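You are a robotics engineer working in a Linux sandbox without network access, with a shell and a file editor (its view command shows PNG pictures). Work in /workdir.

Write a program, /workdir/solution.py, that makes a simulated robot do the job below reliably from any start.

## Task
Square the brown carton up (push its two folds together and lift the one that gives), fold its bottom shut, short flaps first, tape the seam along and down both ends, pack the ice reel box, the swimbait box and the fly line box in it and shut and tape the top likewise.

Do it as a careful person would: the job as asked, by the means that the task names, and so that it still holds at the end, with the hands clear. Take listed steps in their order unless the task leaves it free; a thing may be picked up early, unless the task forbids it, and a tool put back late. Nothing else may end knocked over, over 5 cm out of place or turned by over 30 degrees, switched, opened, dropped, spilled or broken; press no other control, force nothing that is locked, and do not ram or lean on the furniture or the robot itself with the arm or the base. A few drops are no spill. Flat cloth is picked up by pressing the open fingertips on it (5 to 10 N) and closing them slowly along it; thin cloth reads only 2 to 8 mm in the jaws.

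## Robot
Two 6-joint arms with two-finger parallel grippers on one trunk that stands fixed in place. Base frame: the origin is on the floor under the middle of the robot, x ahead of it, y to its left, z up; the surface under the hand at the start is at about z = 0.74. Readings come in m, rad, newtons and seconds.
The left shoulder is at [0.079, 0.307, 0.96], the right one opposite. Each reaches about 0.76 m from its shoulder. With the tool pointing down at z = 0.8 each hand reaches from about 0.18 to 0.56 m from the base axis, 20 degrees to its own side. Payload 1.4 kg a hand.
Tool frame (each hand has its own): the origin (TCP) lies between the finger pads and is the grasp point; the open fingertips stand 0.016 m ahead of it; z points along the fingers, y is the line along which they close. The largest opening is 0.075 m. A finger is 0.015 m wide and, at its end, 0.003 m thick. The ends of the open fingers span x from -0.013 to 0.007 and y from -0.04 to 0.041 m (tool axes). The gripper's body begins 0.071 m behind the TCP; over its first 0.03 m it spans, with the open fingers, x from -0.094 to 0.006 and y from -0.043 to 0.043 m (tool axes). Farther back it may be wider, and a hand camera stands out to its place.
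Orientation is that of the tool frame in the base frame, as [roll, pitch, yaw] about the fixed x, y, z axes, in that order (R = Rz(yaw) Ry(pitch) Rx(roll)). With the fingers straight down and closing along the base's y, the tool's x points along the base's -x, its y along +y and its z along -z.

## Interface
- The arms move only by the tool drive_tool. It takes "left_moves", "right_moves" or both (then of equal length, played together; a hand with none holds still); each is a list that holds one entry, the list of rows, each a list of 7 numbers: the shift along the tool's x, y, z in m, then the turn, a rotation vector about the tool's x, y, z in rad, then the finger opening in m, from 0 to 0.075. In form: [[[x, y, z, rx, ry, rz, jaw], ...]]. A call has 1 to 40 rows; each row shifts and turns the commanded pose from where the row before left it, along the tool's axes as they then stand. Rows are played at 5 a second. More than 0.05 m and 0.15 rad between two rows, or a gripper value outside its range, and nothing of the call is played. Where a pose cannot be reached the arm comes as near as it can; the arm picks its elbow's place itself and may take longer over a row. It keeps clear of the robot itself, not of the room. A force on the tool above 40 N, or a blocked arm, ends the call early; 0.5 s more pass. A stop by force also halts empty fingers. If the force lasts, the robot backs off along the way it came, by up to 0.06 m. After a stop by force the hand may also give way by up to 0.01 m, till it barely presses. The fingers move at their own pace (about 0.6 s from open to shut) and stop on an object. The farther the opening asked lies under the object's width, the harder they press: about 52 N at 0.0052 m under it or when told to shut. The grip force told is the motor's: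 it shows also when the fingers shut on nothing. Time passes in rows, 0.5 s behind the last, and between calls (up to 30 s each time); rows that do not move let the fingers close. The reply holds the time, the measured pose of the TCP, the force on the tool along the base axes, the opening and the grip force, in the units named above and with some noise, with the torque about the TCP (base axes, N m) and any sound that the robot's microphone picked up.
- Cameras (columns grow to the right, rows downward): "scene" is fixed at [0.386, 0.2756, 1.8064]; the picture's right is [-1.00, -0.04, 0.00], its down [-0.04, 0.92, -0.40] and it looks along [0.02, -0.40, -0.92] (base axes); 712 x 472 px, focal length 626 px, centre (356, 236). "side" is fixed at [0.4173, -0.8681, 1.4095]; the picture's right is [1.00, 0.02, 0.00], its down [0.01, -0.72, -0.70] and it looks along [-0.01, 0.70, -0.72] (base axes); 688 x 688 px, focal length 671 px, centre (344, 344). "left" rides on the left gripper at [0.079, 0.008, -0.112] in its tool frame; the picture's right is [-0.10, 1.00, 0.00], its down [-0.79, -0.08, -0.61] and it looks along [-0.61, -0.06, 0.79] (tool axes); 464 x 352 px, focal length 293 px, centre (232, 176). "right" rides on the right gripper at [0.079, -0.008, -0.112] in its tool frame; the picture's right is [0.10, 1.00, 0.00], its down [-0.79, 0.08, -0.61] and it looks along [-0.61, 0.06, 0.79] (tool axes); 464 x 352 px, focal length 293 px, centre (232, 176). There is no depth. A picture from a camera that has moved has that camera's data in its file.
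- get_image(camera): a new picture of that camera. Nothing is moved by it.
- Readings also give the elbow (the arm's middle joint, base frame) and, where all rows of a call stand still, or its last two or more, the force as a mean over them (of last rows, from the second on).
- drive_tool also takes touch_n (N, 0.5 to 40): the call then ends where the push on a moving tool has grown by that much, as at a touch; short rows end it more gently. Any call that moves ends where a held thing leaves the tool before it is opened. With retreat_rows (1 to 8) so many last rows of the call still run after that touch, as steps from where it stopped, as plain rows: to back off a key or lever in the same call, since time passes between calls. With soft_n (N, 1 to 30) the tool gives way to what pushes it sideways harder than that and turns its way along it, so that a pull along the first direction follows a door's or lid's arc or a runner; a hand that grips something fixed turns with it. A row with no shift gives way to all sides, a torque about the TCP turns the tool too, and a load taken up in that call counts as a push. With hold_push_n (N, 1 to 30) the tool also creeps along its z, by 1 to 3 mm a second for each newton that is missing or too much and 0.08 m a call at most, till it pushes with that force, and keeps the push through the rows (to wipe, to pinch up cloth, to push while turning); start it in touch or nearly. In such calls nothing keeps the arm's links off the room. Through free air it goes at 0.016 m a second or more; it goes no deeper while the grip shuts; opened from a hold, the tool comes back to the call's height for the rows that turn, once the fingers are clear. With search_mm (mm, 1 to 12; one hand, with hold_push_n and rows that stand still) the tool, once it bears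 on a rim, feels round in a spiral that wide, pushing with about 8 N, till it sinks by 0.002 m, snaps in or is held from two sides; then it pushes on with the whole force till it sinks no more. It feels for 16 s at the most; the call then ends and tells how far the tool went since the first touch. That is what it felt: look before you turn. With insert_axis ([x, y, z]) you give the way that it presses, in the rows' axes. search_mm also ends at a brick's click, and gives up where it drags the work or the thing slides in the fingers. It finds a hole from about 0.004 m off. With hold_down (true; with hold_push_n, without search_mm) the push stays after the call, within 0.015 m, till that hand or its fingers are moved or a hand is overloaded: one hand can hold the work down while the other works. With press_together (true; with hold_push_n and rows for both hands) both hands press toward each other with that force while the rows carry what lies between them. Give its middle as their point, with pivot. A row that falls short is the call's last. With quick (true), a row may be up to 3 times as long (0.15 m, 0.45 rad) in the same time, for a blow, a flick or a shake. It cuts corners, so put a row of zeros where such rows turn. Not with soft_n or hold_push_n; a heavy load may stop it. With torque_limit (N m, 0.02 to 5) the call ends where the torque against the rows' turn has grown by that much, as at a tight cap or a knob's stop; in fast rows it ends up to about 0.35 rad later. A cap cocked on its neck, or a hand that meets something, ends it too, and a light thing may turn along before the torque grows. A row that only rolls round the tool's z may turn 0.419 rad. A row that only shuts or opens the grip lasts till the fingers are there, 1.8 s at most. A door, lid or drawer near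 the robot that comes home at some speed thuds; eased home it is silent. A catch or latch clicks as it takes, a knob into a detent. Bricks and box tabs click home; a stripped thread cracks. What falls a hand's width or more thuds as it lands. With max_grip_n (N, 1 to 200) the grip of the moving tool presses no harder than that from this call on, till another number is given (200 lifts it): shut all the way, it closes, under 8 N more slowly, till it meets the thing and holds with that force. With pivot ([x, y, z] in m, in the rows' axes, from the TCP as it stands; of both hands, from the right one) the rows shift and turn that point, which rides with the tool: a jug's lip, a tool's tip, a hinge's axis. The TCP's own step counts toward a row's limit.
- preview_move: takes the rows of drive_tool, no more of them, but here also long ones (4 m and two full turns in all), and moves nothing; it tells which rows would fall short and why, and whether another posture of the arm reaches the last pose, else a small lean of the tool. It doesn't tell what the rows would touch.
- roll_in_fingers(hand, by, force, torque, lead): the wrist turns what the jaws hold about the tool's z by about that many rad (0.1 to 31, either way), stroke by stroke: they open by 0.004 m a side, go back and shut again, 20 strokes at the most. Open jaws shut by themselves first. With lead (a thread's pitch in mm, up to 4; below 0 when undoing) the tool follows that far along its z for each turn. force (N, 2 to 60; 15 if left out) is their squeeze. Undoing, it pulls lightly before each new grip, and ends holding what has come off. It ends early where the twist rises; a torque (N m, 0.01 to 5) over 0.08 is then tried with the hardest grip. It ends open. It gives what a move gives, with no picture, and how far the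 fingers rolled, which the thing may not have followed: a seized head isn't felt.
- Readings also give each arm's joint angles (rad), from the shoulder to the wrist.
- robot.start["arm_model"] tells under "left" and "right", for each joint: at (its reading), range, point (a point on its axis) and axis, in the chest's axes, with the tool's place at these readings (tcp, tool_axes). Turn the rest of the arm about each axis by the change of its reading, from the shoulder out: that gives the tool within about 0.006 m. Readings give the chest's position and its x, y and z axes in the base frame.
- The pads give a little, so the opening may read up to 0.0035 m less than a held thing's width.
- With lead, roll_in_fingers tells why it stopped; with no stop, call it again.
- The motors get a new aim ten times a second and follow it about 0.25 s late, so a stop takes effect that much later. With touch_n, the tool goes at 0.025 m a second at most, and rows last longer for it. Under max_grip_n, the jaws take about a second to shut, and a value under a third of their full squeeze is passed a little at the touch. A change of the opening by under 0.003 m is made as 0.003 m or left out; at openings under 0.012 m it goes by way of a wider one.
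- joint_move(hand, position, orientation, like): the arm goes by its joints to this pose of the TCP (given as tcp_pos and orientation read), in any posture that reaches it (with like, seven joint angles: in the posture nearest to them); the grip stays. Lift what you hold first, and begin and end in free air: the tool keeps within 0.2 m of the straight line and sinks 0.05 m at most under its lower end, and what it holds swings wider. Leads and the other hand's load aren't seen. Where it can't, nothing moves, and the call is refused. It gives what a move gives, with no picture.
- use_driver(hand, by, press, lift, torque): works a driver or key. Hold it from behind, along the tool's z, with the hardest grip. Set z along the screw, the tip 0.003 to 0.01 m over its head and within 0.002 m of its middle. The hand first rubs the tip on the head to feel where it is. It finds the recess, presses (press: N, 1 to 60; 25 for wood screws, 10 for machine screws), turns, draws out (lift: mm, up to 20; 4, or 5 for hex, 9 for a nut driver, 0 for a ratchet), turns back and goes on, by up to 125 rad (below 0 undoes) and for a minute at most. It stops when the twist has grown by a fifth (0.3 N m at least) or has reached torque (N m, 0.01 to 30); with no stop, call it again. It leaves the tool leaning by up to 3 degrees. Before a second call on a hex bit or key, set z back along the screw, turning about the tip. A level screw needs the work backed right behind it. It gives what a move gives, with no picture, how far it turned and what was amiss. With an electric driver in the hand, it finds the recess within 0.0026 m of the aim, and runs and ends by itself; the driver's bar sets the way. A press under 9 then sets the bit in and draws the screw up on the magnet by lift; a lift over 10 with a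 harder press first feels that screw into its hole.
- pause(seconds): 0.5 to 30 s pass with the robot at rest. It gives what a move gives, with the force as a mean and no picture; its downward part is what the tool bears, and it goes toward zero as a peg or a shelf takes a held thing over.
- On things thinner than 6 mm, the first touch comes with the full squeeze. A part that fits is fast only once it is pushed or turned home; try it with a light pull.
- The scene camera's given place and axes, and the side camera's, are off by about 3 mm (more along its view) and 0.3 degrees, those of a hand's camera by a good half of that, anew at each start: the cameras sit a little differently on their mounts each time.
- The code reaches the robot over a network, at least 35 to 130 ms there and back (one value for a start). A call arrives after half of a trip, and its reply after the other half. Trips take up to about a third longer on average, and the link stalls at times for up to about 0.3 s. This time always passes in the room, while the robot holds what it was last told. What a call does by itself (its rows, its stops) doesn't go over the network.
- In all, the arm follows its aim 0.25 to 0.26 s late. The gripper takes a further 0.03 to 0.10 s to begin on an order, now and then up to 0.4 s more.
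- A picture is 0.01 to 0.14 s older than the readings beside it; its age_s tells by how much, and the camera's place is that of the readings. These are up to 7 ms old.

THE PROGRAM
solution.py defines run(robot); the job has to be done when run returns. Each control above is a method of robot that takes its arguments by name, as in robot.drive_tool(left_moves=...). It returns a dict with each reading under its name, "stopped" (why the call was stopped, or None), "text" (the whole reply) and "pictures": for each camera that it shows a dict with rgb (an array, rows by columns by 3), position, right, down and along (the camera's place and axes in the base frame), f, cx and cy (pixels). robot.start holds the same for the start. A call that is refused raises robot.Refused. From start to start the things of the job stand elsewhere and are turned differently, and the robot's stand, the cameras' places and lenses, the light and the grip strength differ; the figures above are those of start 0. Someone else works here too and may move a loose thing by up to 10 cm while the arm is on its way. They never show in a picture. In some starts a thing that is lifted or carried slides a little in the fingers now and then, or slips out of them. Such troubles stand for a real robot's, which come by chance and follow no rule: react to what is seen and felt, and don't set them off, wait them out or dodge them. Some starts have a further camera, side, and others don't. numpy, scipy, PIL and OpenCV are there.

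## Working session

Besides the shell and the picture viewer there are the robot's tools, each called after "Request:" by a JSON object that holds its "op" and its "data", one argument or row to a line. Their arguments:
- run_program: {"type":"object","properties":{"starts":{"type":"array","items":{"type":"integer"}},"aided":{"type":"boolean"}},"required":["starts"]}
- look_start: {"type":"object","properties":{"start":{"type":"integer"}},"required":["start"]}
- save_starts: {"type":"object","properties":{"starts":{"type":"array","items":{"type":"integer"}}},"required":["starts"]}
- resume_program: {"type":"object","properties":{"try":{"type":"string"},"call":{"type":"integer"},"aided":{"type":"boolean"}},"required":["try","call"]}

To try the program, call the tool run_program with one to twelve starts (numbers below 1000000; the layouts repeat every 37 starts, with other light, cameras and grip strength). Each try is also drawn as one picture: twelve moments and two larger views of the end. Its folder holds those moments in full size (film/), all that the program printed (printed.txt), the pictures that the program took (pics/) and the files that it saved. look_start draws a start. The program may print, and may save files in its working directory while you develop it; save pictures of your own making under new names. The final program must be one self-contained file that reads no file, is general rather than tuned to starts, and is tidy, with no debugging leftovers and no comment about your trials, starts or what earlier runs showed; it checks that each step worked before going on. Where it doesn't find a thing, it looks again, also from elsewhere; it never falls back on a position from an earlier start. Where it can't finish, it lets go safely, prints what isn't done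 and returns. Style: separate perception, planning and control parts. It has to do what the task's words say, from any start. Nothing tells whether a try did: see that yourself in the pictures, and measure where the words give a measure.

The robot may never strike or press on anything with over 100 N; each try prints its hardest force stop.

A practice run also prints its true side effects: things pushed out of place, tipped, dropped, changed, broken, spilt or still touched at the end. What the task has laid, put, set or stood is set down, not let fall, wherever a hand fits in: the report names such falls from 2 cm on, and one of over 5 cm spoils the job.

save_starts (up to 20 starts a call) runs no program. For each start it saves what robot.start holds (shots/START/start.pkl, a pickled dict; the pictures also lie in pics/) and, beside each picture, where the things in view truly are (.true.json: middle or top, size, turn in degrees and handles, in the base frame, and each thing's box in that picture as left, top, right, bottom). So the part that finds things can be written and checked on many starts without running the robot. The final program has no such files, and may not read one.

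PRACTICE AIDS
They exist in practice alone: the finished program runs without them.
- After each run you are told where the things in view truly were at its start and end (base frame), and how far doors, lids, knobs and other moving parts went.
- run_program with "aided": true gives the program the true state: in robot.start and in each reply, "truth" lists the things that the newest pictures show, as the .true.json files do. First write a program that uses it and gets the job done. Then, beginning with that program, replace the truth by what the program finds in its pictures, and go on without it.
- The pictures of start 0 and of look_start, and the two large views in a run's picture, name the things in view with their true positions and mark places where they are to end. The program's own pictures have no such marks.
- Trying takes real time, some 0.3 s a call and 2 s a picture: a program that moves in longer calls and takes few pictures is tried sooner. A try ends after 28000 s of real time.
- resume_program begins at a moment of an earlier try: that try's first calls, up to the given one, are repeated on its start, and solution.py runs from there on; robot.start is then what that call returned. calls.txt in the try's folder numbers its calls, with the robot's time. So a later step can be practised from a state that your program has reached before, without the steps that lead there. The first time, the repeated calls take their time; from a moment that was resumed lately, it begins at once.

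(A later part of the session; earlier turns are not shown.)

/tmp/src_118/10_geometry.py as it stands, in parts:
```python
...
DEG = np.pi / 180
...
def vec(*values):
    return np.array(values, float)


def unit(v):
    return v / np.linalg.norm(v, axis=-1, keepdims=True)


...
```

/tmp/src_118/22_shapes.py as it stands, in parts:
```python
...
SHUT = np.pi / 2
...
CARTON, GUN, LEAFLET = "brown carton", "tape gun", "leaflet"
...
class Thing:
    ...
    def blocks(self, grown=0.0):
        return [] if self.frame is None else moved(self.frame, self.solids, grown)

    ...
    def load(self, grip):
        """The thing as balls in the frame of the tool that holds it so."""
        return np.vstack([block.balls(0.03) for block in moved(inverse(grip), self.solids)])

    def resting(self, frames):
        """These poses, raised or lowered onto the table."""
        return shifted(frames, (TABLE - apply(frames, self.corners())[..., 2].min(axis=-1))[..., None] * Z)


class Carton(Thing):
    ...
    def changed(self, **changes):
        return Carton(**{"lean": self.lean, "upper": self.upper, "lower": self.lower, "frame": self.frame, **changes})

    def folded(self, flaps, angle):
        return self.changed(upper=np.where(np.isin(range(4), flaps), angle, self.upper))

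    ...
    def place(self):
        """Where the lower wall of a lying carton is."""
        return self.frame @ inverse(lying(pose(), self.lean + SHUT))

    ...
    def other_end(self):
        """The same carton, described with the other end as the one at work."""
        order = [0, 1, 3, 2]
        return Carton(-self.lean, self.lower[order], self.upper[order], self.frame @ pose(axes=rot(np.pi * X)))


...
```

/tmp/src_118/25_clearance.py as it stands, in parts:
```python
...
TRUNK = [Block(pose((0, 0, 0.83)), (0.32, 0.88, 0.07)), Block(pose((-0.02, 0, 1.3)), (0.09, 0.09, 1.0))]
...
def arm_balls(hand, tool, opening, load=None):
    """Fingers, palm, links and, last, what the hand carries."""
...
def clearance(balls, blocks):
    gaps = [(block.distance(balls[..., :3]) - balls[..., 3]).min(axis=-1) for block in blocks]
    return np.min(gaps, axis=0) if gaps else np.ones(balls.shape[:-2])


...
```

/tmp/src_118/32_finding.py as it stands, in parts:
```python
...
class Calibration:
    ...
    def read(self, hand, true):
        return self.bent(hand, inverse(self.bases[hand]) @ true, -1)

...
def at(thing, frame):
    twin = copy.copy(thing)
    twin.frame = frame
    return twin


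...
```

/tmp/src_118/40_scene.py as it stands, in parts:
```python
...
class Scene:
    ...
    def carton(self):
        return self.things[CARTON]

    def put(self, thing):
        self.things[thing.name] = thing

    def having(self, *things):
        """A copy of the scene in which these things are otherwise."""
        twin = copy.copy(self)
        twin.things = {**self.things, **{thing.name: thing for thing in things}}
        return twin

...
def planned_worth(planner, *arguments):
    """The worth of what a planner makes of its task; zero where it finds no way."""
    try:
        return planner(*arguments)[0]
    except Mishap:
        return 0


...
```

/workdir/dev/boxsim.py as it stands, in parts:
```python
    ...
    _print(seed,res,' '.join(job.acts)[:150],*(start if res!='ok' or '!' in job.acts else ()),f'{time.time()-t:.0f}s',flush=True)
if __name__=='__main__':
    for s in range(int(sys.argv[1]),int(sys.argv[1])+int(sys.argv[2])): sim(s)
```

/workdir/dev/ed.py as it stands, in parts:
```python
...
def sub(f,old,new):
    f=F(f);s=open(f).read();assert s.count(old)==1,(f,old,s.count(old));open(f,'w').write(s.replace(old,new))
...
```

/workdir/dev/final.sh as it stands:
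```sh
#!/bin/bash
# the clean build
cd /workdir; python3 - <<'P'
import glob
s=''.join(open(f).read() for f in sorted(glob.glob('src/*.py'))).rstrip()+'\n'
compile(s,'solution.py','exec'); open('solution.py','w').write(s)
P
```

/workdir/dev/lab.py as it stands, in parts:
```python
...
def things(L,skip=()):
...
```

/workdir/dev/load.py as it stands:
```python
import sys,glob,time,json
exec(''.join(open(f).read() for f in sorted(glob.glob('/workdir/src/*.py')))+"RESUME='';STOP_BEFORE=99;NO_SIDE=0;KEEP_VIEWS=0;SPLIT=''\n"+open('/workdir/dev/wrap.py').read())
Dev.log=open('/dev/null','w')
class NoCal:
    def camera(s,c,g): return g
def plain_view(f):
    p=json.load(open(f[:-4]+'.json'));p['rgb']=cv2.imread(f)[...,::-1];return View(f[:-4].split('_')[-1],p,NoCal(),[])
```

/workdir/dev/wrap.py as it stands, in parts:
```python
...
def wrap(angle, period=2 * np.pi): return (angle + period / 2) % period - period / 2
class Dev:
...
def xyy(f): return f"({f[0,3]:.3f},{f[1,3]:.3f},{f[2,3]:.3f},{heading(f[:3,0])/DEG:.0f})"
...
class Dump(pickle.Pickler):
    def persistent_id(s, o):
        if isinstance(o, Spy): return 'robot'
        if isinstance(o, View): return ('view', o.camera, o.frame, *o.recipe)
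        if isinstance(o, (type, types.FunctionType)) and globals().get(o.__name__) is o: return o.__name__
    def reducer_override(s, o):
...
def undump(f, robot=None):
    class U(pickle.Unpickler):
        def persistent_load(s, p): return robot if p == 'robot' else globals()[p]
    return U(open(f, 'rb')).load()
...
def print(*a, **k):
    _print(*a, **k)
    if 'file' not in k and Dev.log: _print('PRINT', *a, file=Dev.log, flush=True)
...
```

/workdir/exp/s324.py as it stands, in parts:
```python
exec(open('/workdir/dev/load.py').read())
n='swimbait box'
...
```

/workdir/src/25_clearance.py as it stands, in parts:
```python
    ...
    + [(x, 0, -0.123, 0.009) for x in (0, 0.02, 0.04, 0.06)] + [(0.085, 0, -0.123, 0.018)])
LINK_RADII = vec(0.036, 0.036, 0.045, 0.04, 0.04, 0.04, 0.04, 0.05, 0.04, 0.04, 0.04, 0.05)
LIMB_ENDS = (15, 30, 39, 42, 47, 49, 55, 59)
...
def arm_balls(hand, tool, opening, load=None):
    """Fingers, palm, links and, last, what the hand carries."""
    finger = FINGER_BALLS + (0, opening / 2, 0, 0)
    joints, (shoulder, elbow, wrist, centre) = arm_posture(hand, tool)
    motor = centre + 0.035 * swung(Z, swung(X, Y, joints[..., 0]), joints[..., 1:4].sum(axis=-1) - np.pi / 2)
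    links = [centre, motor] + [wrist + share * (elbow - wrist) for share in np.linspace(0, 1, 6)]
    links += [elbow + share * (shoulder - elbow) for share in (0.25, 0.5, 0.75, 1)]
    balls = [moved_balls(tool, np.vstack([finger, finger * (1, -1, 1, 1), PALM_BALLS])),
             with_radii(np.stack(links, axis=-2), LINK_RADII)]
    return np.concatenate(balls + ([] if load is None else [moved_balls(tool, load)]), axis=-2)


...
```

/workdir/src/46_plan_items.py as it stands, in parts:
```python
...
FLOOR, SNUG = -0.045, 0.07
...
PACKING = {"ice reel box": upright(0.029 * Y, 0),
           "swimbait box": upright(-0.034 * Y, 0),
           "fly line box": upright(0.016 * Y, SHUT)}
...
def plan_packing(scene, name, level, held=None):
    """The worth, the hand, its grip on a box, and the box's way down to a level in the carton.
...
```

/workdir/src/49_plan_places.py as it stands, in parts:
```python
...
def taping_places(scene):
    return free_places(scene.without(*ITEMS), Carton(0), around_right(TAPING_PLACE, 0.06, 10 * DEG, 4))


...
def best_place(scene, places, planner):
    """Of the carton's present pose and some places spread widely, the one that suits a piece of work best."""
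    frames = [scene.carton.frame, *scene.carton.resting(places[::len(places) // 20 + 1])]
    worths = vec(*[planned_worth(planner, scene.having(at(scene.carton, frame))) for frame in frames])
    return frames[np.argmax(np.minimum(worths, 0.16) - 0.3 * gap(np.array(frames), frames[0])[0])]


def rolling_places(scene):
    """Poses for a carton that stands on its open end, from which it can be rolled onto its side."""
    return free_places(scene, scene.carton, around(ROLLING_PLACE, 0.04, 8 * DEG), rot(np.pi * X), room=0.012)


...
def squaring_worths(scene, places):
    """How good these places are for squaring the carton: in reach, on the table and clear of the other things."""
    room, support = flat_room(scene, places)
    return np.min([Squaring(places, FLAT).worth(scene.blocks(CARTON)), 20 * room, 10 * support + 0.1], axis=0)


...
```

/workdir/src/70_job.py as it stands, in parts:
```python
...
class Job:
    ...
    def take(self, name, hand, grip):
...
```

View /workdir/v/a.jpg

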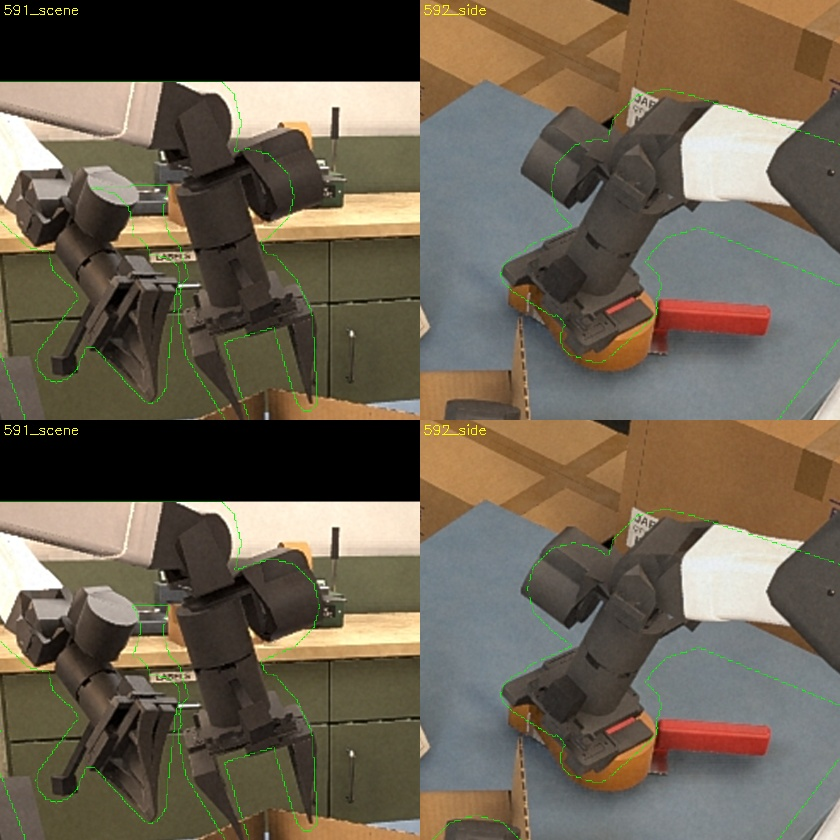

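```bash
cd /workdir && cp -r src /tmp/src_120pre && cat > exp/mo.py <<'E'
import sys,glob,time,json
from multiprocessing import Pool
def work(a):
    out,rad,run=a
    G={'__name__':'x'}
    s=''.join(open(f).read() for f in sorted(glob.glob('/workdir/src/*.py')))
    s=s.replace('centre + 0.035 * swung',f'centre + {out} * swung').replace('LINK_RADII = vec(0.036, 0.036,',f'LINK_RADII = vec(0.036, {rad},')
    exec(s+"RESUME='';STOP_BEFORE=99;NO_SIDE=0;KEEP_VIEWS=0;SPLIT=''\n"+open('/workdir/dev/wrap.py').read(),G)
    exec('''
Dev.log=open('/dev/null','w')
def W(run):
    def L(k):
        job=undump(f'{run}/state_{k}.pkl')[0]; job.rig.calibration.take(job.rig.calibration.values); return job
    o={}
    j=L(3); o['sq']=float(squaring_worths(j.scene,j.scene.carton.place()[None])[0])
    j=L(4); o['up']=planned_worth(plan_stand_up,j.scene,taping_places(j.scene))
    j=L(5)
    for i in (0,1): o[f'f{i}']=planned_worth(functools.partial(plan_fold,index=i),j.scene)
    o['tuck']=planned_worth(plan_tuck,j.scene)
    j=L(6)
    for i in (0,1): o[f's{i}']=planned_worth(functools.partial(plan_straddle,index=i),j.scene)
    for i in (2,3): o[f'f{i}']=planned_worth(functools.partial(plan_fold,index=i),j.scene)
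    j=L(7); o['tape']=planned_worth(plan_taping,j.scene)
    j=L(8); j.scene.put(j.scene.carton.folded(range(4), SHUT).other_end()); j.scene.put(at(j.scene.carton,j.scene.carton.resting(rolling_places(j.scene)[:1])[0])); o['lay']=planned_worth(plan_lay_down,j.scene)
    j=L(10); o['pack']=planned_worth(functools.partial(plan_packing,name=list(PACKING)[1],level=FLOOR),j.scene)
    return o
''',G)
    try: return G['W'](run)
    except Exception as e: return {'err':repr(e)}
if __name__=='__main__':
    runs=[r for r in sorted(glob.glob('/workdir/runs/119_*')) if '324' not in r]
    A=[(o,r,run) for run in runs for o,r in ((.035,.036),(.066,.038))]
    with Pool(4) as p: R=p.map(work,A)
    for a,r in zip(A,R): print(a[0],a[2][-3:],' '.join(f'{k}={v:.2f}' if k!='err' else v for k,v in r.items()))
E
nproc; grep -n "^LEAST\|^PER_METRE\|LEAST *=" src/*.py; time OMP_NUM_THREADS=1 python3 exp/mo.py
```

```text
2
src/40_scene.py:6:AMPLE, PER_METRE, LEAST = 0.4, 25, 0.04
0.035 322 sq=0.22 up=0.23 f0=0.41 f1=0.36 tuck=0.00 s0=0.14 s1=0.18 f2=0.22 f3=0.12 tape=0.24 lay=0.27 pack=0.18
0.066 322 sq=0.22 up=0.23 f0=0.41 f1=0.36 tuck=0.00 s0=0.14 s1=0.18 f2=0.22 f3=0.12 tape=0.24 lay=0.27 pack=0.14
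0.035 323 sq=0.27 up=0.14 f0=0.41 f1=0.34 tuck=0.00 s0=0.12 s1=0.16 f2=0.22 f3=0.09 tape=0.24 lay=0.24 pack=0.17
0.066 323 sq=0.27 up=0.14 f0=0.41 f1=0.34 tuck=0.00 s0=0.12 s1=0.16 f2=0.22 f3=0.09 tape=0.26 lay=0.24 pack=0.12
0.035 325 sq=0.23 up=0.17 f0=0.38 f1=0.34 tuck=0.00 s0=0.12 s1=0.21 f2=0.22 f3=0.20 tape=0.30 lay=0.25 pack=0.10
0.066 325 sq=0.23 up=0.17 f0=0.38 f1=0.34 tuck=0.00 s0=0.12 s1=0.21 f2=0.22 f3=0.20 tape=0.25 lay=0.25 pack=0.10
0.035 326 sq=0.20 up=0.19 f0=0.41 f1=0.35 tuck=0.00 s0=0.16 s1=0.22 f2=0.22 f3=0.20 tape=0.28 lay=0.24 pack=0.13
0.066 326 sq=0.20 up=0.19 f0=0.41 f1=0.35 tuck=0.00 s0=0.16 s1=0.22 f2=0.22 f3=0.20 tape=0.24 lay=0.24 pack=0.12
0.035 327 sq=0.22 up=0.15 f0=0.41 f1=0.37 tuck=0.00 s0=0.19 s1=0.21 f2=0.23 f3=0.13 tape=0.08 lay=0.24 pack=0.10
0.066 327 sq=0.22 up=0.15 f0=0.41 f1=0.37 tuck=0.00 s0=0.19 s1=0.21 f2=0.23 f3=0.13 tape=0.00 lay=0.24 pack=0.09
0.035 328 sq=0.21 up=0.18 f0=0.35 f1=0.36 tuck=0.00 s0=0.13 s1=0.19 f2=0.22 f3=0.14 tape=0.28 lay=0.24 pack=0.17
0.066 328 sq=0.21 up=0.18 f0=0.35 f1=0.36 tuck=0.00 s0=0.13 s1=0.19 f2=0.22 f3=0.14 tape=0.25 lay=0.24 pack=0.13
0.035 329 sq=0.24 up=0.14 f0=0.39 f1=0.35 tuck=0.00 s0=0.17 s1=0.20 f2=0.23 f3=0.16 tape=0.24 lay=0.23 pack=0.16
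0.066 329 sq=0.24 up=0.14 f0=0.39 f1=0.35 tuck=0.00 s0=0.17 s1=0.20 f2=0.23 f3=0.16 tape=0.24 lay=0.23 pack=0.11
0.035 330 sq=0.18 up=0.21 f0=0.41 f1=0.37 tuck=0.00 s0=0.14 s1=0.20 f2=0.22 f3=0.20 tape=0.31 lay=0.24 pack=0.11
0.066 330 sq=0.18 up=0.21 f0=0.41 f1=0.37 tuck=0.00 s0=0.14 s1=0.20 f2=0.22 f3=0.20 tape=0.31 lay=0.24 pack=0.09
0.035 331 sq=0.24 up=0.21 f0=0.35 f1=0.37 tuck=0.00 s0=0.10 s1=0.19 f2=0.22 f3=0.09 tape=0.20 lay=0.23 pack=0.17
0.066 331 sq=0.24 up=0.21 f0=0.35 f1=0.37 tuck=0.00 s0=0.10 s1=0.19 f2=0.22 f3=0.09 tape=0.20 lay=0.23 pack=0.12
0.035 332 sq=0.15 up=0.21 f0=0.35 f1=0.32 tuck=0.00 s0=0.12 s1=0.18 f2=0.22 f3=0.11 tape=0.18 lay=0.24 pack=0.08
0.066 332 sq=0.15 up=0.21 f0=0.35 f1=0.32 tuck=0.00 s0=0.12 s1=0.18 f2=0.22 f3=0.11 tape=0.18 lay=0.24 pack=0.08
0.035 336 sq=0.16 up=0.16 f0=0.37 f1=0.32 tuck=0.00 s0=0.16 s1=0.21 f2=0.23 f3=0.11 tape=0.19 lay=0.25 pack=0.12
0.066 336 sq=0.16 up=0.16 f0=0.37 f1=0.32 tuck=0.00 s0=0.16 s1=0.21 f2=0.23 f3=0.11 tape=0.19 lay=0.25 pack=0.09
real	1m22.414s
user	2m41.212s
sys	0m1.391s
```

```bash
cd /workdir && grep -l "tuck" runs/1[01]*/log.txt | wc -l; grep -l "tuck" runs/1[01]*/log.txt | tail -8; grep -n "def plan_tuck" -A42 src/44_plan_flaps.py; sed -n 1,161p src/40_scene.py
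```

```text
11
runs/104_start32/log.txt
runs/104_start34/log.txt
runs/109_start312/log.txt
runs/109_start314/log.txt
runs/109_start316/log.txt
runs/109_start321/log.txt
runs/119_start324/log.txt
runs/119_start330/log.txt
86:def plan_tuck(scene):
87-    """The worth, clasps on the first short flap and on a long one, and both hands' ways from there.
88-
89-    A leaning carton folds flat under a push from its ends. So the hands set the walls square and bend the short
90-    flap in between the long ones, where it keeps the walls so. The last poses are clear of the carton.
91-    """
92-    carton = scene.carton
93-    square = carton.changed(lean=-0.15 * carton.lean)
94-    bends = np.maximum(vec(0, 0.25, 0.5, 0.75, 1, 0.8, SPRINGS_TO) * TUCK, carton.upper[0])
95-    stages = [carton, carton.changed(lean=0.4 * carton.lean)] + [square.folded([0], bend) for bend in bends]
96-
97-    def candidates(hand, index):
98-        grips, hovers, fits = pinches(carton, [index])
99-        rides = [stage.blocks()[3 * index + 1].frame @ inverse(carton.solids[3 * index + 1].frame) for stage in stages]
100-        score = pinch_worths(scene, hand, rides[0] @ grips, rides[0] @ hovers, fits)
101-        for ride, stage in zip(rides[2::2], stages[2::2]):
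102-            blocks = scene.blocks(CARTON) + stage.without_flap(index)
103-            score = worth(hand, [ride @ grips], 0.012, blocks, slack=0.002, score=score)
104-        tools = np.array([rides[0] @ hovers] + [ride @ grips for ride in rides] + [rides[-1] @ hovers])
105-        blocks = scene.blocks(CARTON) + stages[-1].blocks()
106-        return tools, worth(hand, tools[-1:], PINCH_OPENING, blocks, slack=0.004, score=score)
107-
108-    def tuck(choice):
109-        hand, long_flap = choice
110-        tools, scores = {}, {}
111-        for each, index in ((hand, 0), (OTHER[hand], long_flap)):
112-            tools[each], scores[each] = candidates(each, index)
113-        picks, score = best_pair({each: ways[::2] for each, ways in tools.items()}, scores,
114-                                 dict.fromkeys(HANDS, PINCH_OPENING), "set the walls square")
115-        ways = {each: tools[each][:, picks[each]] for each in tools}
116-        clasps = [Clasp(each, way[:2]) for each, way in ways.items()]
117-        return score, clasps, {each: way[2:] for each, way in ways.items()}
118-
119-    return best_plan(tuck, itertools.product(HANDS, LONGS))
120-
121-
122-def backings(scene, index, hand):
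123-    """Candidate ways that set the shut fingertips on the middle of a wall, just under its flap; and their worth."""
124-    carton, side, axes = scene.carton, SIDES[index], attitudes(range(20, 91, 10), 20)
125-    axes = axes[-axes[:, :, 2] @ side > 0.35]
126-    tools = shifted(on_flap(side, 0, axes, np.zeros(len(axes)), np.zeros(len(axes), bool)), -0.068 * Z)
127-    ways = carton.seat(index) @ np.array([shifted(tools, 0.03 * side), tools])
128-    body = clearance(arm_balls(hand, ways[1], 0)[:, FINGERS.stop:], [carton.hull()])
# ----------------------------------------------------------------------------------------------
# Planning: the scene, and the rating of moves. A worth is the least margin of any joint, in rad,
# or the least clearance, with a centimetre counted as a quarter of a radian
# ----------------------------------------------------------------------------------------------

AMPLE, PER_METRE, LEAST = 0.4, 25, 0.04


class Mishap(Exception):
    """A step has gone wrong; it may be tried again."""


class Moved(Mishap):
    """A thing has turned out to be elsewhere."""


class NoWay(Mishap):
    """The arms cannot do a step with the things where they are."""


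class Stuck(Exception):
    """A step cannot be done."""


class Scene:
    """What is known of the table and of the things on it."""

    def __init__(self):
        self.things, self.table = {}, None

    @property
    def carton(self):
        return self.things[CARTON]

    def put(self, thing):
        self.things[thing.name] = thing

    def having(self, *things):
        """A copy of the scene in which these things are otherwise."""
        twin = copy.copy(self)
        twin.things = {**self.things, **{thing.name: thing for thing in things}}
        return twin

    def without(self, *names):
        twin = copy.copy(self)
        twin.things = {name: thing for name, thing in self.things.items() if name not in names}
        return twin

    @contextlib.contextmanager
    def wary_of(self, thing):
        """Pictures from afar may mislead, so the hands also keep clear of where a thing was thought to be."""
        if gap(thing.frame, self.things[thing.name].frame)[0] > 0.025:
            self.put(at(Thing("doubt", {}, [at(thing, pose()).hull()]), thing.frame))
        try:
            yield
        finally:
            self.things.pop("doubt", None)

    def blocks(self, *but):
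        """The things as obstacles, a carton as its hull."""
        groups = [[thing.hull()] if name == CARTON else thing.blocks(0.008 * (name == LEAFLET))
                  for name, thing in self.things.items() if name not in but]
        return sum(groups, [])

    def hiding(self, name):
        """What may hide a thing from a camera."""
        return TRUNK + PLINTHS + [block for other, thing in self.things.items() if other != name
                                  for block in thing.blocks()]

    def inland(self, points):
        """How far points lie within the table's edges."""
        return -(points[..., :2] @ self.table[:, :2].T + self.table[:, 2]).max(axis=-1)


def attitudes(tilts, step=20):
    """Tool orientations with the fingers leaning by these angles from straight down, every way round."""
    tilt, azimuth, roll = grid(np.array(tilts) * DEG, *[np.arange(0, 360, step) * DEG] * 2)
    along, level = swung(-Z, swung(X, Y, azimuth), tilt), swung(Y, -X, azimuth)
    return tool_axes(along, swung(level, cross(along, level), roll))[(tilt > 0) | (azimuth == 0)]


def worth(hand, tools, opening, blocks, load=None, slack=0.0, score=None):
    """The worth of each candidate; tools are stacked by moment, then by candidate. Slack adds to the clearance."""
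    tools = np.asarray(tools)
    reach = reach_margin(hand, tools).min(axis=0)
    score = np.minimum(reach - 0.6 * np.maximum(reach - AMPLE / 2, 0), AMPLE if score is None else score)
    for moment in tools:
        keep = np.flatnonzero(score > 0)
        for part in np.array_split(keep, len(keep) // 500 + 1) if len(keep) else ():
            balls = arm_balls(hand, moment[part], opening, load)
            room = np.minimum(clearance(balls, blocks) + slack, own_room(balls) / 2)
            score[part] = np.minimum(score[part], PER_METRE * room)
    return score


def best(score, what):
    index = np.unravel_index(np.argmax(score), np.shape(score))
    if np.asarray(score)[index] < LEAST:
        raise NoWay("the arms find no way to " + what)
    return index if len(index) > 1 else index[0]


def some(places, what):
    if not len(places):
        raise NoWay("there is no place " + what)
    return places


def best_plan(planner, choices):
    """The best plan that a planner makes for any of these choices. A plan begins with its worth."""
    plans, failure = [], None
    for choice in choices:
        try:
            plans.append(planner(choice))
        except Mishap as mishap:
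            failure = mishap
    if not plans:
        raise failure
    return max(plans, key=lambda plan: plan[0])


def planned_worth(planner, *arguments):
    """The worth of what a planner makes of its task; zero where it finds no way."""
    try:
        return planner(*arguments)[0]
    except Mishap:
        return 0


def apart(first, second):
    """The worth of the gap between the two arms."""
    return 5 * (spacing(first[..., 1::2, :], second[..., 1::2, :]) - 0.025)


def best_pair(tools, scores, openings, what, count=40):
    """For each hand the index of its candidate, so that both are good and the arms stay apart."""
    picks, balls = {}, {}
    for hand in HANDS:
        order = np.argsort(-scores[hand])[:max(np.sum(scores[hand] > scores[hand].max() / 2), 1)]
        picks[hand] = order[np.unique(np.int32(np.linspace(0, 1, count) ** 2 * (len(order) - 1)))]
        balls[hand] = arm_balls(hand, np.asarray(tools[hand])[:, picks[hand]], openings[hand])
    gaps = np.min([apart(left[:, None], right) for left, right in zip(*balls.values())], axis=0)
    left, right = (scores[hand][picks[hand]] for hand in HANDS)
    score = np.minimum(np.minimum.outer(left, right), gaps) + 0.02 * np.add.outer(left, right)
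    return {hand: picks[hand][index] for hand, index in zip(HANDS, best(score, what))}, score.max()


class Stroke:
    """Tool poses in turn, each with the force that a point of the tool is to push with there."""

    def __init__(self, hand, tools, forces=(0, 0, 0), points=TIP):
        self.hand, self.tools = hand, np.asarray(tools)
        self.forces, self.points = (np.broadcast_to(values, (len(tools), 3)) for values in (forces, points))

    def moved(self, shift):
        return Stroke(self.hand, shift @ self.tools, self.forces @ shift[:3, :3].T, self.points)

    def aims(self):
        return [pressing(self.hand, *moment) for moment in zip(self.tools, self.forces, self.points)]
```

```bash
cd /workdir && grep -w "tuck" runs/*/log.txt -l | tail; grep -h "FLAPS\|LOC brown" runs/119_*/log.txt | grep -o "lean-\?[0-9.]*" | sed 's/lean//' | python3 -c "
import sys,numpy as np
a=np.array([float(x) for x in sys.stdin]);a=a[np.abs(a)<30];print(len(a),np.percentile(a,[0,1,10,50,90,99,100]))"; cat > exp/tk.py <<'E'
exec(open('/workdir/dev/load.py').read())
for run in ('322','325','330'):
    job=undump(f'runs/119_start{run}/state_5.pkl')[0]; job.rig.calibration.take(job.rig.calibration.values)
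    s=job.scene; print(run,s.carton.lean/DEG,s.carton.upper/DEG)
    for lean in (-7,7):
        s.put(s.carton.changed(lean=lean*DEG))
        t=time.time()
        try:
            w=planned_worth(plan_tuck,s)
            p=best_place(s,taping_places(s),plan_tuck)
            print(lean,w,xyy(p),planned_worth(plan_tuck,s.having(at(s.carton,s.carton.resting(p[None])[0]))),round(time.time()-t))
        except Mishap as e: print(lean,'fail',e,round(time.time()-t))
E
python3 exp/tk.py; grep -n "def best_place" -A16 src/49_plan_places.py
```

```text
runs/076_start0/log.txt
runs/119_start330/log.txt
847 [-12.8   -10.754  -2.7     1.9     2.5     2.9     3.5  ]
322 -0.23912918570064157 [ 0.279  0.086 -1.813  0.155]
-7 0 (0.425,-0.190,0.867,-50) 0.11876228897423227 37
7 0 (0.425,-0.190,0.867,-50) 0.09585328871411314 38
325 0.17619297652727098 [-0.255  0.389  0.019  0.493]
-7 0 (0.455,-0.190,0.867,-55) 0.10978854097031164 38
7 0 (0.455,-0.190,0.867,-55) 0.09233658800897884 36
330 -1.5816202207432841 [ 0.566  0.382 -0.614  0.932]
-7 0 (0.455,-0.175,0.867,-45) 0.11129233065335303 38
7 0 (0.455,-0.175,0.867,-45) 0.09385703071482566 41
93:def best_place(scene, places, planner):
94-    """Of the carton's present pose and some places spread widely, the one that suits a piece of work best."""
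95-    frames = [scene.carton.frame, *scene.carton.resting(places[::len(places) // 20 + 1])]
96-    worths = vec(*[planned_worth(planner, scene.having(at(scene.carton, frame))) for frame in frames])
97-    return frames[np.argmax(np.minimum(worths, 0.16) - 0.3 * gap(np.array(frames), frames[0])[0])]
98-
99-
100-def rolling_places(scene):
101-    """Poses for a carton that stands on its open end, from which it can be rolled onto its side."""
102-    return free_places(scene, scene.carton, around(ROLLING_PLACE, 0.04, 8 * DEG), rot(np.pi * X), room=0.012)
103-
104-
105-def lying_places(scene):
106-    """Poses for a lying carton, with the end at work toward the robot, at which the right hand can take a flap."""
107-    places = around_right(LYING_PLACE, 0.072, 4 * DEG, 2.5)
108-    return free_places(scene, scene.carton, places, rot(SHUT * X), room=0.008, overhang=0.06)
109-
```

```bash
cd /workdir && cat > exp/mo2.py <<'E'
exec(open('/workdir/dev/load.py').read())
def motor(hand,tools,out=.066,rad=.038):
    a=arm_balls(hand,tools,0); m=a[...,48:49,:].copy(); m[...,:3]=a[...,47:48,:3]+out*unit(a[...,48:49,:3]-a[...,47:48,:3]); m[...,3]=rad; return m,a
for run in ('322','323','327','329','331'):
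    job=undump(f'runs/119_start{run}/state_10.pkl')[0]; job.rig.calibration.take(job.rig.calibration.values); s=job.scene
    w,hand,grip,way=plan_packing(s,list(PACKING)[1],FLOOR)
    m,a=motor(hand,np.concatenate([way@grip,[s.things[list(PACKING)[1]].frame@grip]]))
    print(run,hand,round(w,2),{n:(1000*clearance(m,t.blocks())).round() for n,t in s.things.items() if n in (CARTON,LEAFLET)},'trunk',(1000*clearance(m,TRUNK)).round())
E
python3 exp/mo2.py; grep -n "def plan_packing" -A40 src/46_plan_items.py
```

```text
322 left 0.18 {'brown carton': array([176., 110.,  45.,  15., -10., 263.]), 'leaflet': array([302., 280., 258., 245., 235., 305.])} trunk [341. 294. 253. 241. 233. 454.]
323 left 0.17 {'brown carton': array([180., 114.,  48.,  18.,  -7., 204.]), 'leaflet': array([253., 233., 212., 200., 190., 243.])} trunk [341. 293. 251. 238. 230. 376.]
327 left 0.1 {'brown carton': array([175., 109.,  44.,  14., -11., 236.]), 'leaflet': array([272., 252., 232., 219., 209., 241.])} trunk [325. 275. 231. 217. 208. 406.]
329 left 0.16 {'brown carton': array([172., 108.,  42.,  12., -13., 130.]), 'leaflet': array([354., 331., 308., 296., 286., 258.])} trunk [345. 299. 259. 247. 240. 329.]
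331 left 0.17 {'brown carton': array([172., 107.,  42.,  12., -13., 106.]), 'leaflet': array([379., 357., 335., 323., 313., 299.])} trunk [345. 298. 259. 247. 239. 337.]
149:def plan_packing(scene, name, level, held=None):
150-    """The worth, the hand, its grip on a box, and the box's way down to a level in the carton.
151-
152-    Held is the hand and the grip, if the box has been taken already.
153-    """
154-    carton, box, plans = scene.carton, scene.things[name], []
155-    blocks = scene.blocks(CARTON, *ITEMS) + [backed(board, 0.02) for board in carton.blocks()]
156-    ways, against = packing_ways(carton, box, level)
157-    for hand in held[:1] if held else HANDS:
158-        grips, first, costs = (held[1][None], vec(AMPLE), vec(0)) if held else picks(scene, name, hand)
159-        way, grip = np.nonzero(np.abs((ways[-1, :, None] @ grips)[..., 2, 0]) < 0.25)
160-        if len(way):
161-            tools = ways[::-1, way] @ grips[grip]
162-            score = worth(hand, tools, width_in(box, grips[0]) + 0.006, blocks, slack=0.005 if held else 0.001)
163-            rating = 2 * np.minimum(score, 0.2) + 0.2 * np.minimum(first[grip], 0.2) - 0.2 * costs[grip] - against[way]
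164-            k = np.argmax(rating + (score > (LEAST if held else SNUG)))
165-            plans.append((score[k] * (held is not None or score[k] > SNUG), hand, grips[grip[k]], ways[:, way[k]]))
166-    return plans[best(vec(0, *[plan[0] for plan in plans]), "pack the " + name) - 1]
167-
168-
169-def packing_stands(scene, name, level):
170-    """Poses on the table from which a box can be packed, for one that cannot be from where it lies."""
171-    box = scene.things[name]
172-    spots = (spot for spot in parking_spots(scene, name, [scene.carton.hull()], 240)[::5]
173-             if planned_worth(plan_packing, scene.having(at(box, spot)), name, level))
174-    return list(itertools.islice(spots, 8))
175-
176-
```

```bash
cd /workdir && cat > /tmp/e.py <<'E'
exec(open('dev/ed.py').read())
sub('25','centre + 0.035 * swung','centre + 0.066 * swung')
sub('25','LINK_RADII = vec(0.036, 0.036,','LINK_RADII = vec(0.036, 0.038,')
E
python3 /tmp/e.py && grep -n "0.066\|LINK_RADII =" src/25_clearance.py && bash dev/mk.sh
```

```text
16:LINK_RADII = vec(0.036, 0.038, 0.045, 0.04, 0.04, 0.04, 0.04, 0.05, 0.04, 0.04, 0.04, 0.05)
36:    motor = centre + 0.066 * swung(Z, swung(X, Y, joints[..., 0]), joints[..., 1:4].sum(axis=-1) - np.pi / 2)
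```

Request:
{"op": "run_program", "data": {
  "starts": [323,324,337,338,339,340,341,342,343,344,345,361],
  "aided": true
}}

```text
start 323: the program ran to its end; ended at 1193 s after 696 calls; force stops 0; side effects: none; picture: runs/120_start323/film.png
truly, at the start (base frame, m): brown carton middle [0.353, -0.176, 0.742], turned -71.0 degrees; ice reel box middle [0.3, 0.076, 0.76], turned 117.0 degrees; brown carton inside top [0.311, -0.191, 0.818], turned -71.0 degrees; swimbait box middle [0.458, 0.057, 0.755], turned 52.0 degrees; fly line box middle [0.409, 0.209, 0.757], turned -147.0 degrees; brown carton left wall middle [0.341, -0.143, 0.748], turned to 2.0 degrees (shut 90.0, open 0.0); brown carton left bottom flap middle [0.261, -0.171, 0.748], turned to 0.0 degrees (shut 90.0, open 0.0); brown carton front bottom flap middle [0.269, -0.205, 0.742], turned to 0.0 degrees (shut 90.0, open 0.0); brown carton back wall middle [0.403, -0.317, 0.751], turned to 178.0 degrees (shut 90.0, open 0.0); brown carton back bottom flap middle [0.319, -0.347, 0.751], turned to 0.0 degrees (shut 90.0, open 0.0); brown carton left top flap middle [0.421, -0.114, 0.748], turned to 0.0 degrees (shut 90.0, open 0.0); brown carton front top flap middle [0.437, -0.146, 0.742], turned to 0.0 degrees (shut 90.0, open 0.0); brown carton right wall middle [0.414, -0.351, 0.744], turned to 2.0 degrees (shut 90.0, open 0.0); brown carton right bottom flap middle [0.334, -0.379, 0.744], turned to -0.0 degrees (shut 90.0, open 0.0); brown carton back top flap middle [0.486, -0.288, 0.751], turned to 0.0 degrees (shut 90.0, open 0.0); brown carton right top flap middle [0.494, -0.322, 0.744], turned to -0.0 degrees (shut 90.0, open 0.0)
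truly, at the end (base frame, m): brown carton middle [0.458, -0.117, 0.792], turned -44.0 degrees; brown carton back top flap middle [0.382, -0.204, 0.843], turned to 90.3 degrees (shut 90.0, open 0.0); red tape gun middle [0.414, -0.548, 0.769], turned 11.0 degrees; brown carton back wall middle [0.355, -0.231, 0.792], turned to 92.4 degrees (shut 90.0, open 0.0); brown carton right top flap middle [0.458, -0.226, 0.839], turned to 90.1 degrees (shut 90.0, open 0.0); brown carton right wall middle [0.487, -0.252, 0.792], turned to 87.6 degrees (shut 90.0, open 0.0); brown carton left top flap middle [0.354, -0.122, 0.839], turned to 90.0 degrees (shut 90.0, open 0.0); brown carton front top flap middle [0.431, -0.144, 0.843], turned to 90.3 degrees (shut 90.0, open 0.0); brown carton back bottom flap middle [0.382, -0.204, 0.742], turned to 90.0 degrees (shut 90.0, open 0.0); brown carton left wall middle [0.326, -0.097, 0.792], turned to 87.6 degrees (shut 90.0, open 0.0)
truly, parts that move: brown carton left wall turns from 90 (shut) to 0 (open) degrees: 2 at the start, 2 to 135 on the way, 87.6 at the end; brown carton left bottom flap turns from 90 (shut) to 0 (open) degrees: 0 at the start, -5.3 to 146.9 on the way, 89.7 at the end; brown carton front bottom flap turns from 90 (shut) to 0 (open) degrees: 0 at the start, -1.5 to 90.3 on the way, 90 at the end; brown carton back wall turns from 90 (shut) to 0 (open) degrees: 178 at the start, 45 to 178 on the way, 92.4 at the end; brown carton back bottom flap turns from 90 (shut) to 0 (open) degrees: 0 at the start, 0 to 90.3 on the way, 90 at the end; brown carton left top flap turns from 90 (shut) to 0 (open) degrees: 0 at the start, 0 to 143.6 on the way, 90 at the end; brown carton front top flap turns from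 90 (shut) to 0 (open) degrees: 0 at the start, 0 to 90.3 on the way, 90.3 at the end; brown carton right wall turns from 90 (shut) to 0 (open) degrees: 2 at the start, 2 to 135 on the way, 87.6 at the end
trying again: the ice reel box is not where it was
end call 696 t=1193 real=1401 w88? b 90? 90? 90? 90? t 90 90? 90 90 @0.458,-0.117,0.792 y-44 t90

start 324: the program ran to its end; ended at 1276 s after 758 calls; force stops 0; side effects: none; picture: runs/120_start324/film.png
truly, at the start (base frame, m): brown carton middle [0.307, -0.014, 0.742], turned -86.0 degrees; ice reel box middle [0.363, 0.248, 0.76], turned -10.0 degrees; brown carton inside top [0.263, -0.017, 0.818], turned -86.0 degrees; swimbait box middle [0.582, 0.224, 0.755], turned -97.0 degrees; fly line box middle [0.471, 0.29, 0.757], turned 97.0 degrees; brown carton front bottom flap middle [0.218, -0.02, 0.742], turned to 0.0 degrees (shut 90.0, open 0.0); brown carton left wall middle [0.305, 0.021, 0.748], turned to 2.0 degrees (shut 90.0, open 0.0); brown carton left bottom flap middle [0.22, 0.015, 0.748], turned to 0.0 degrees (shut 90.0, open 0.0); brown carton back wall middle [0.317, -0.164, 0.751], turned to 178.0 degrees (shut 90.0, open 0.0); brown carton back bottom flap middle [0.229, -0.17, 0.751], turned to 0.0 degrees (shut 90.0, open 0.0); brown carton front top flap middle [0.396, -0.008, 0.742], turned to 0.0 degrees (shut 90.0, open 0.0); brown carton left top flap middle [0.389, 0.027, 0.748], turned to 0.0 degrees (shut 90.0, open 0.0); brown carton right wall middle [0.32, -0.199, 0.744], turned to 2.0 degrees (shut 90.0, open 0.0); brown carton right bottom flap middle [0.235, -0.205, 0.744], turned to -0.0 degrees (shut 90.0, open 0.0); brown carton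 back top flap middle [0.406, -0.158, 0.751], turned to 0.0 degrees (shut 90.0, open 0.0); brown carton right top flap middle [0.405, -0.193, 0.744], turned to -0.0 degrees (shut 90.0, open 0.0)
truly, at the end (base frame, m): brown carton middle [0.465, -0.121, 0.792], turned -40.0 degrees; brown carton back top flap middle [0.396, -0.213, 0.843], turned to 90.3 degrees (shut 90.0, open 0.0); brown carton right top flap middle [0.474, -0.23, 0.839], turned to 90.0 degrees (shut 90.0, open 0.0); brown carton back wall middle [0.371, -0.242, 0.792], turned to 92.6 degrees (shut 90.0, open 0.0); brown carton left top flap middle [0.363, -0.133, 0.839], turned to 90.0 degrees (shut 90.0, open 0.0); brown carton front top flap middle [0.441, -0.15, 0.843], turned to 90.3 degrees (shut 90.0, open 0.0); red tape gun middle [0.413, -0.394, 0.769], turned 10.0 degrees; brown carton right wall middle [0.504, -0.253, 0.792], turned to 87.4 degrees (shut 90.0, open 0.0); brown carton left wall middle [0.332, -0.109, 0.792], turned to 87.4 degrees (shut 90.0, open 0.0); brown carton front bottom flap middle [0.441, -0.15, 0.742], turned to 90.0 degrees (shut 90.0, open 0.0)
truly, parts that move: brown carton front bottom flap turns from 90 (shut) to 0 (open) degrees: 0 at the start, 0 to 90.3 on the way, 90 at the end; brown carton left wall turns from 90 (shut) to 0 (open) degrees: 2 at the start, 2 to 135 on the way, 87.4 at the end; brown carton left bottom flap turns from 90 (shut) to 0 (open) degrees: 0 at the start, -5.3 to 147.2 on the way, 89.7 at the end; brown carton back wall turns from 90 (shut) to 0 (open) degrees: 178 at the start, 45 to 178 on the way, 92.6 at the end; brown carton back bottom flap turns from 90 (shut) to 0 (open) degrees: 0 at the start, 0 to 90.3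 on the way, 90 at the end; brown carton front top flap turns from 90 (shut) to 0 (open) degrees: 0 at the start, 0 to 90.3 on the way, 90.3 at the end; brown carton left top flap turns from 90 (shut) to 0 (open) degrees: 0 at the start, 0 to 145.4 on the way, 90 at the end; brown carton right wall turns from 90 (shut) to 0 (open) degrees: 2 at the start, 2 to 135 on the way, 87.4 at the end
end call 758 t=1276 real=1504 w87? b 90? 90? 90 90 t 90 90 90 90 @0.465,-0.121,0.792 y-40 t90

start 337: the program ran to its end; ended at 1222 s after 713 calls; force stops 0; side effects: none; picture: runs/120_start337/film.png
truly, at the start (base frame, m): brown carton middle [0.342, -0.228, 0.742], turned -72.0 degrees; ice reel box middle [0.275, -0.032, 0.76], turned 180.0 degrees; brown carton inside top [0.299, -0.242, 0.818], turned -72.0 degrees; swimbait box middle [0.41, 0.169, 0.755], turned -56.0 degrees; fly line box middle [0.445, 0.015, 0.757], turned 175.0 degrees; brown carton back bottom flap middle [0.303, -0.398, 0.751], turned to 0.0 degrees (shut 90.0, open 0.0); brown carton back wall middle [0.388, -0.371, 0.751], turned to 178.0 degrees (shut 90.0, open 0.0); brown carton front bottom flap middle [0.257, -0.255, 0.742], turned to 0.0 degrees (shut 90.0, open 0.0); brown carton left bottom flap middle [0.25, -0.221, 0.748], turned to 0.0 degrees (shut 90.0, open 0.0); brown carton left wall middle [0.331, -0.195, 0.748], turned to 2.0 degrees (shut 90.0, open 0.0); brown carton right bottom flap middle [0.318, -0.43, 0.744], turned to -0.0 degrees (shut 90.0, open 0.0); brown carton right wall middle [0.399, -0.404, 0.744], turned to 2.0 degrees (shut 90.0, open 0.0); brown carton back top flap middle [0.472, -0.343, 0.751], turned to 0.0 degrees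 (shut 90.0, open 0.0); brown carton front top flap middle [0.426, -0.201, 0.742], turned to 0.0 degrees (shut 90.0, open 0.0); brown carton left top flap middle [0.412, -0.169, 0.748], turned to 0.0 degrees (shut 90.0, open 0.0); brown carton right top flap middle [0.479, -0.378, 0.744], turned to -0.0 degrees (shut 90.0, open 0.0)
truly, at the end (base frame, m): brown carton middle [0.475, -0.131, 0.792], turned -40.0 degrees; red tape gun middle [0.418, -0.598, 0.769], turned 23.0 degrees; brown carton back wall middle [0.382, -0.253, 0.792], turned to 92.5 degrees (shut 90.0, open 0.0); brown carton back top flap middle [0.406, -0.224, 0.843], turned to 90.3 degrees (shut 90.0, open 0.0)
truly, parts that move: brown carton back bottom flap turns from 90 (shut) to 0 (open) degrees: 0 at the start, 0 to 90.3 on the way, 90 at the end; brown carton back wall turns from 90 (shut) to 0 (open) degrees: 178 at the start, 45 to 178 on the way, 92.5 at the end; brown carton front bottom flap turns from 90 (shut) to 0 (open) degrees: 0 at the start, -0.6 to 90.3 on the way, 90 at the end; brown carton left bottom flap turns from 90 (shut) to 0 (open) degrees: 0 at the start, -5.2 to 147.3 on the way, 89.7 at the end; brown carton left wall turns from 90 (shut) to 0 (open) degrees: 2 at the start, 2 to 135 on the way, 87.5 at the end; brown carton right bottom flap turns from 90 (shut) to 0 (open) degrees: -0 at the start, -0.8 to 145.7 on the way, 89.7 at the end; brown carton right wall turns from 90 (shut) to 0 (open) degrees: 2 at the start, 2 to 135 on the way, 87.5 at the end; brown carton back top flap turns from 90 (shut) to 0 (open) degrees: 0 at the start, -1.2 to 90.3 on the way, 90.3 at the end
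end call 713 t=1222 real=1421 w88? b 90? 90? 90? 90? t 90? 90? 90? 90 @0.475,-0.131,0.792 y-40 t90

start 338: the program ran to its end; ended at 1173 s after 713 calls; force stops 0; side effects: none; picture: runs/120_start338/film.png
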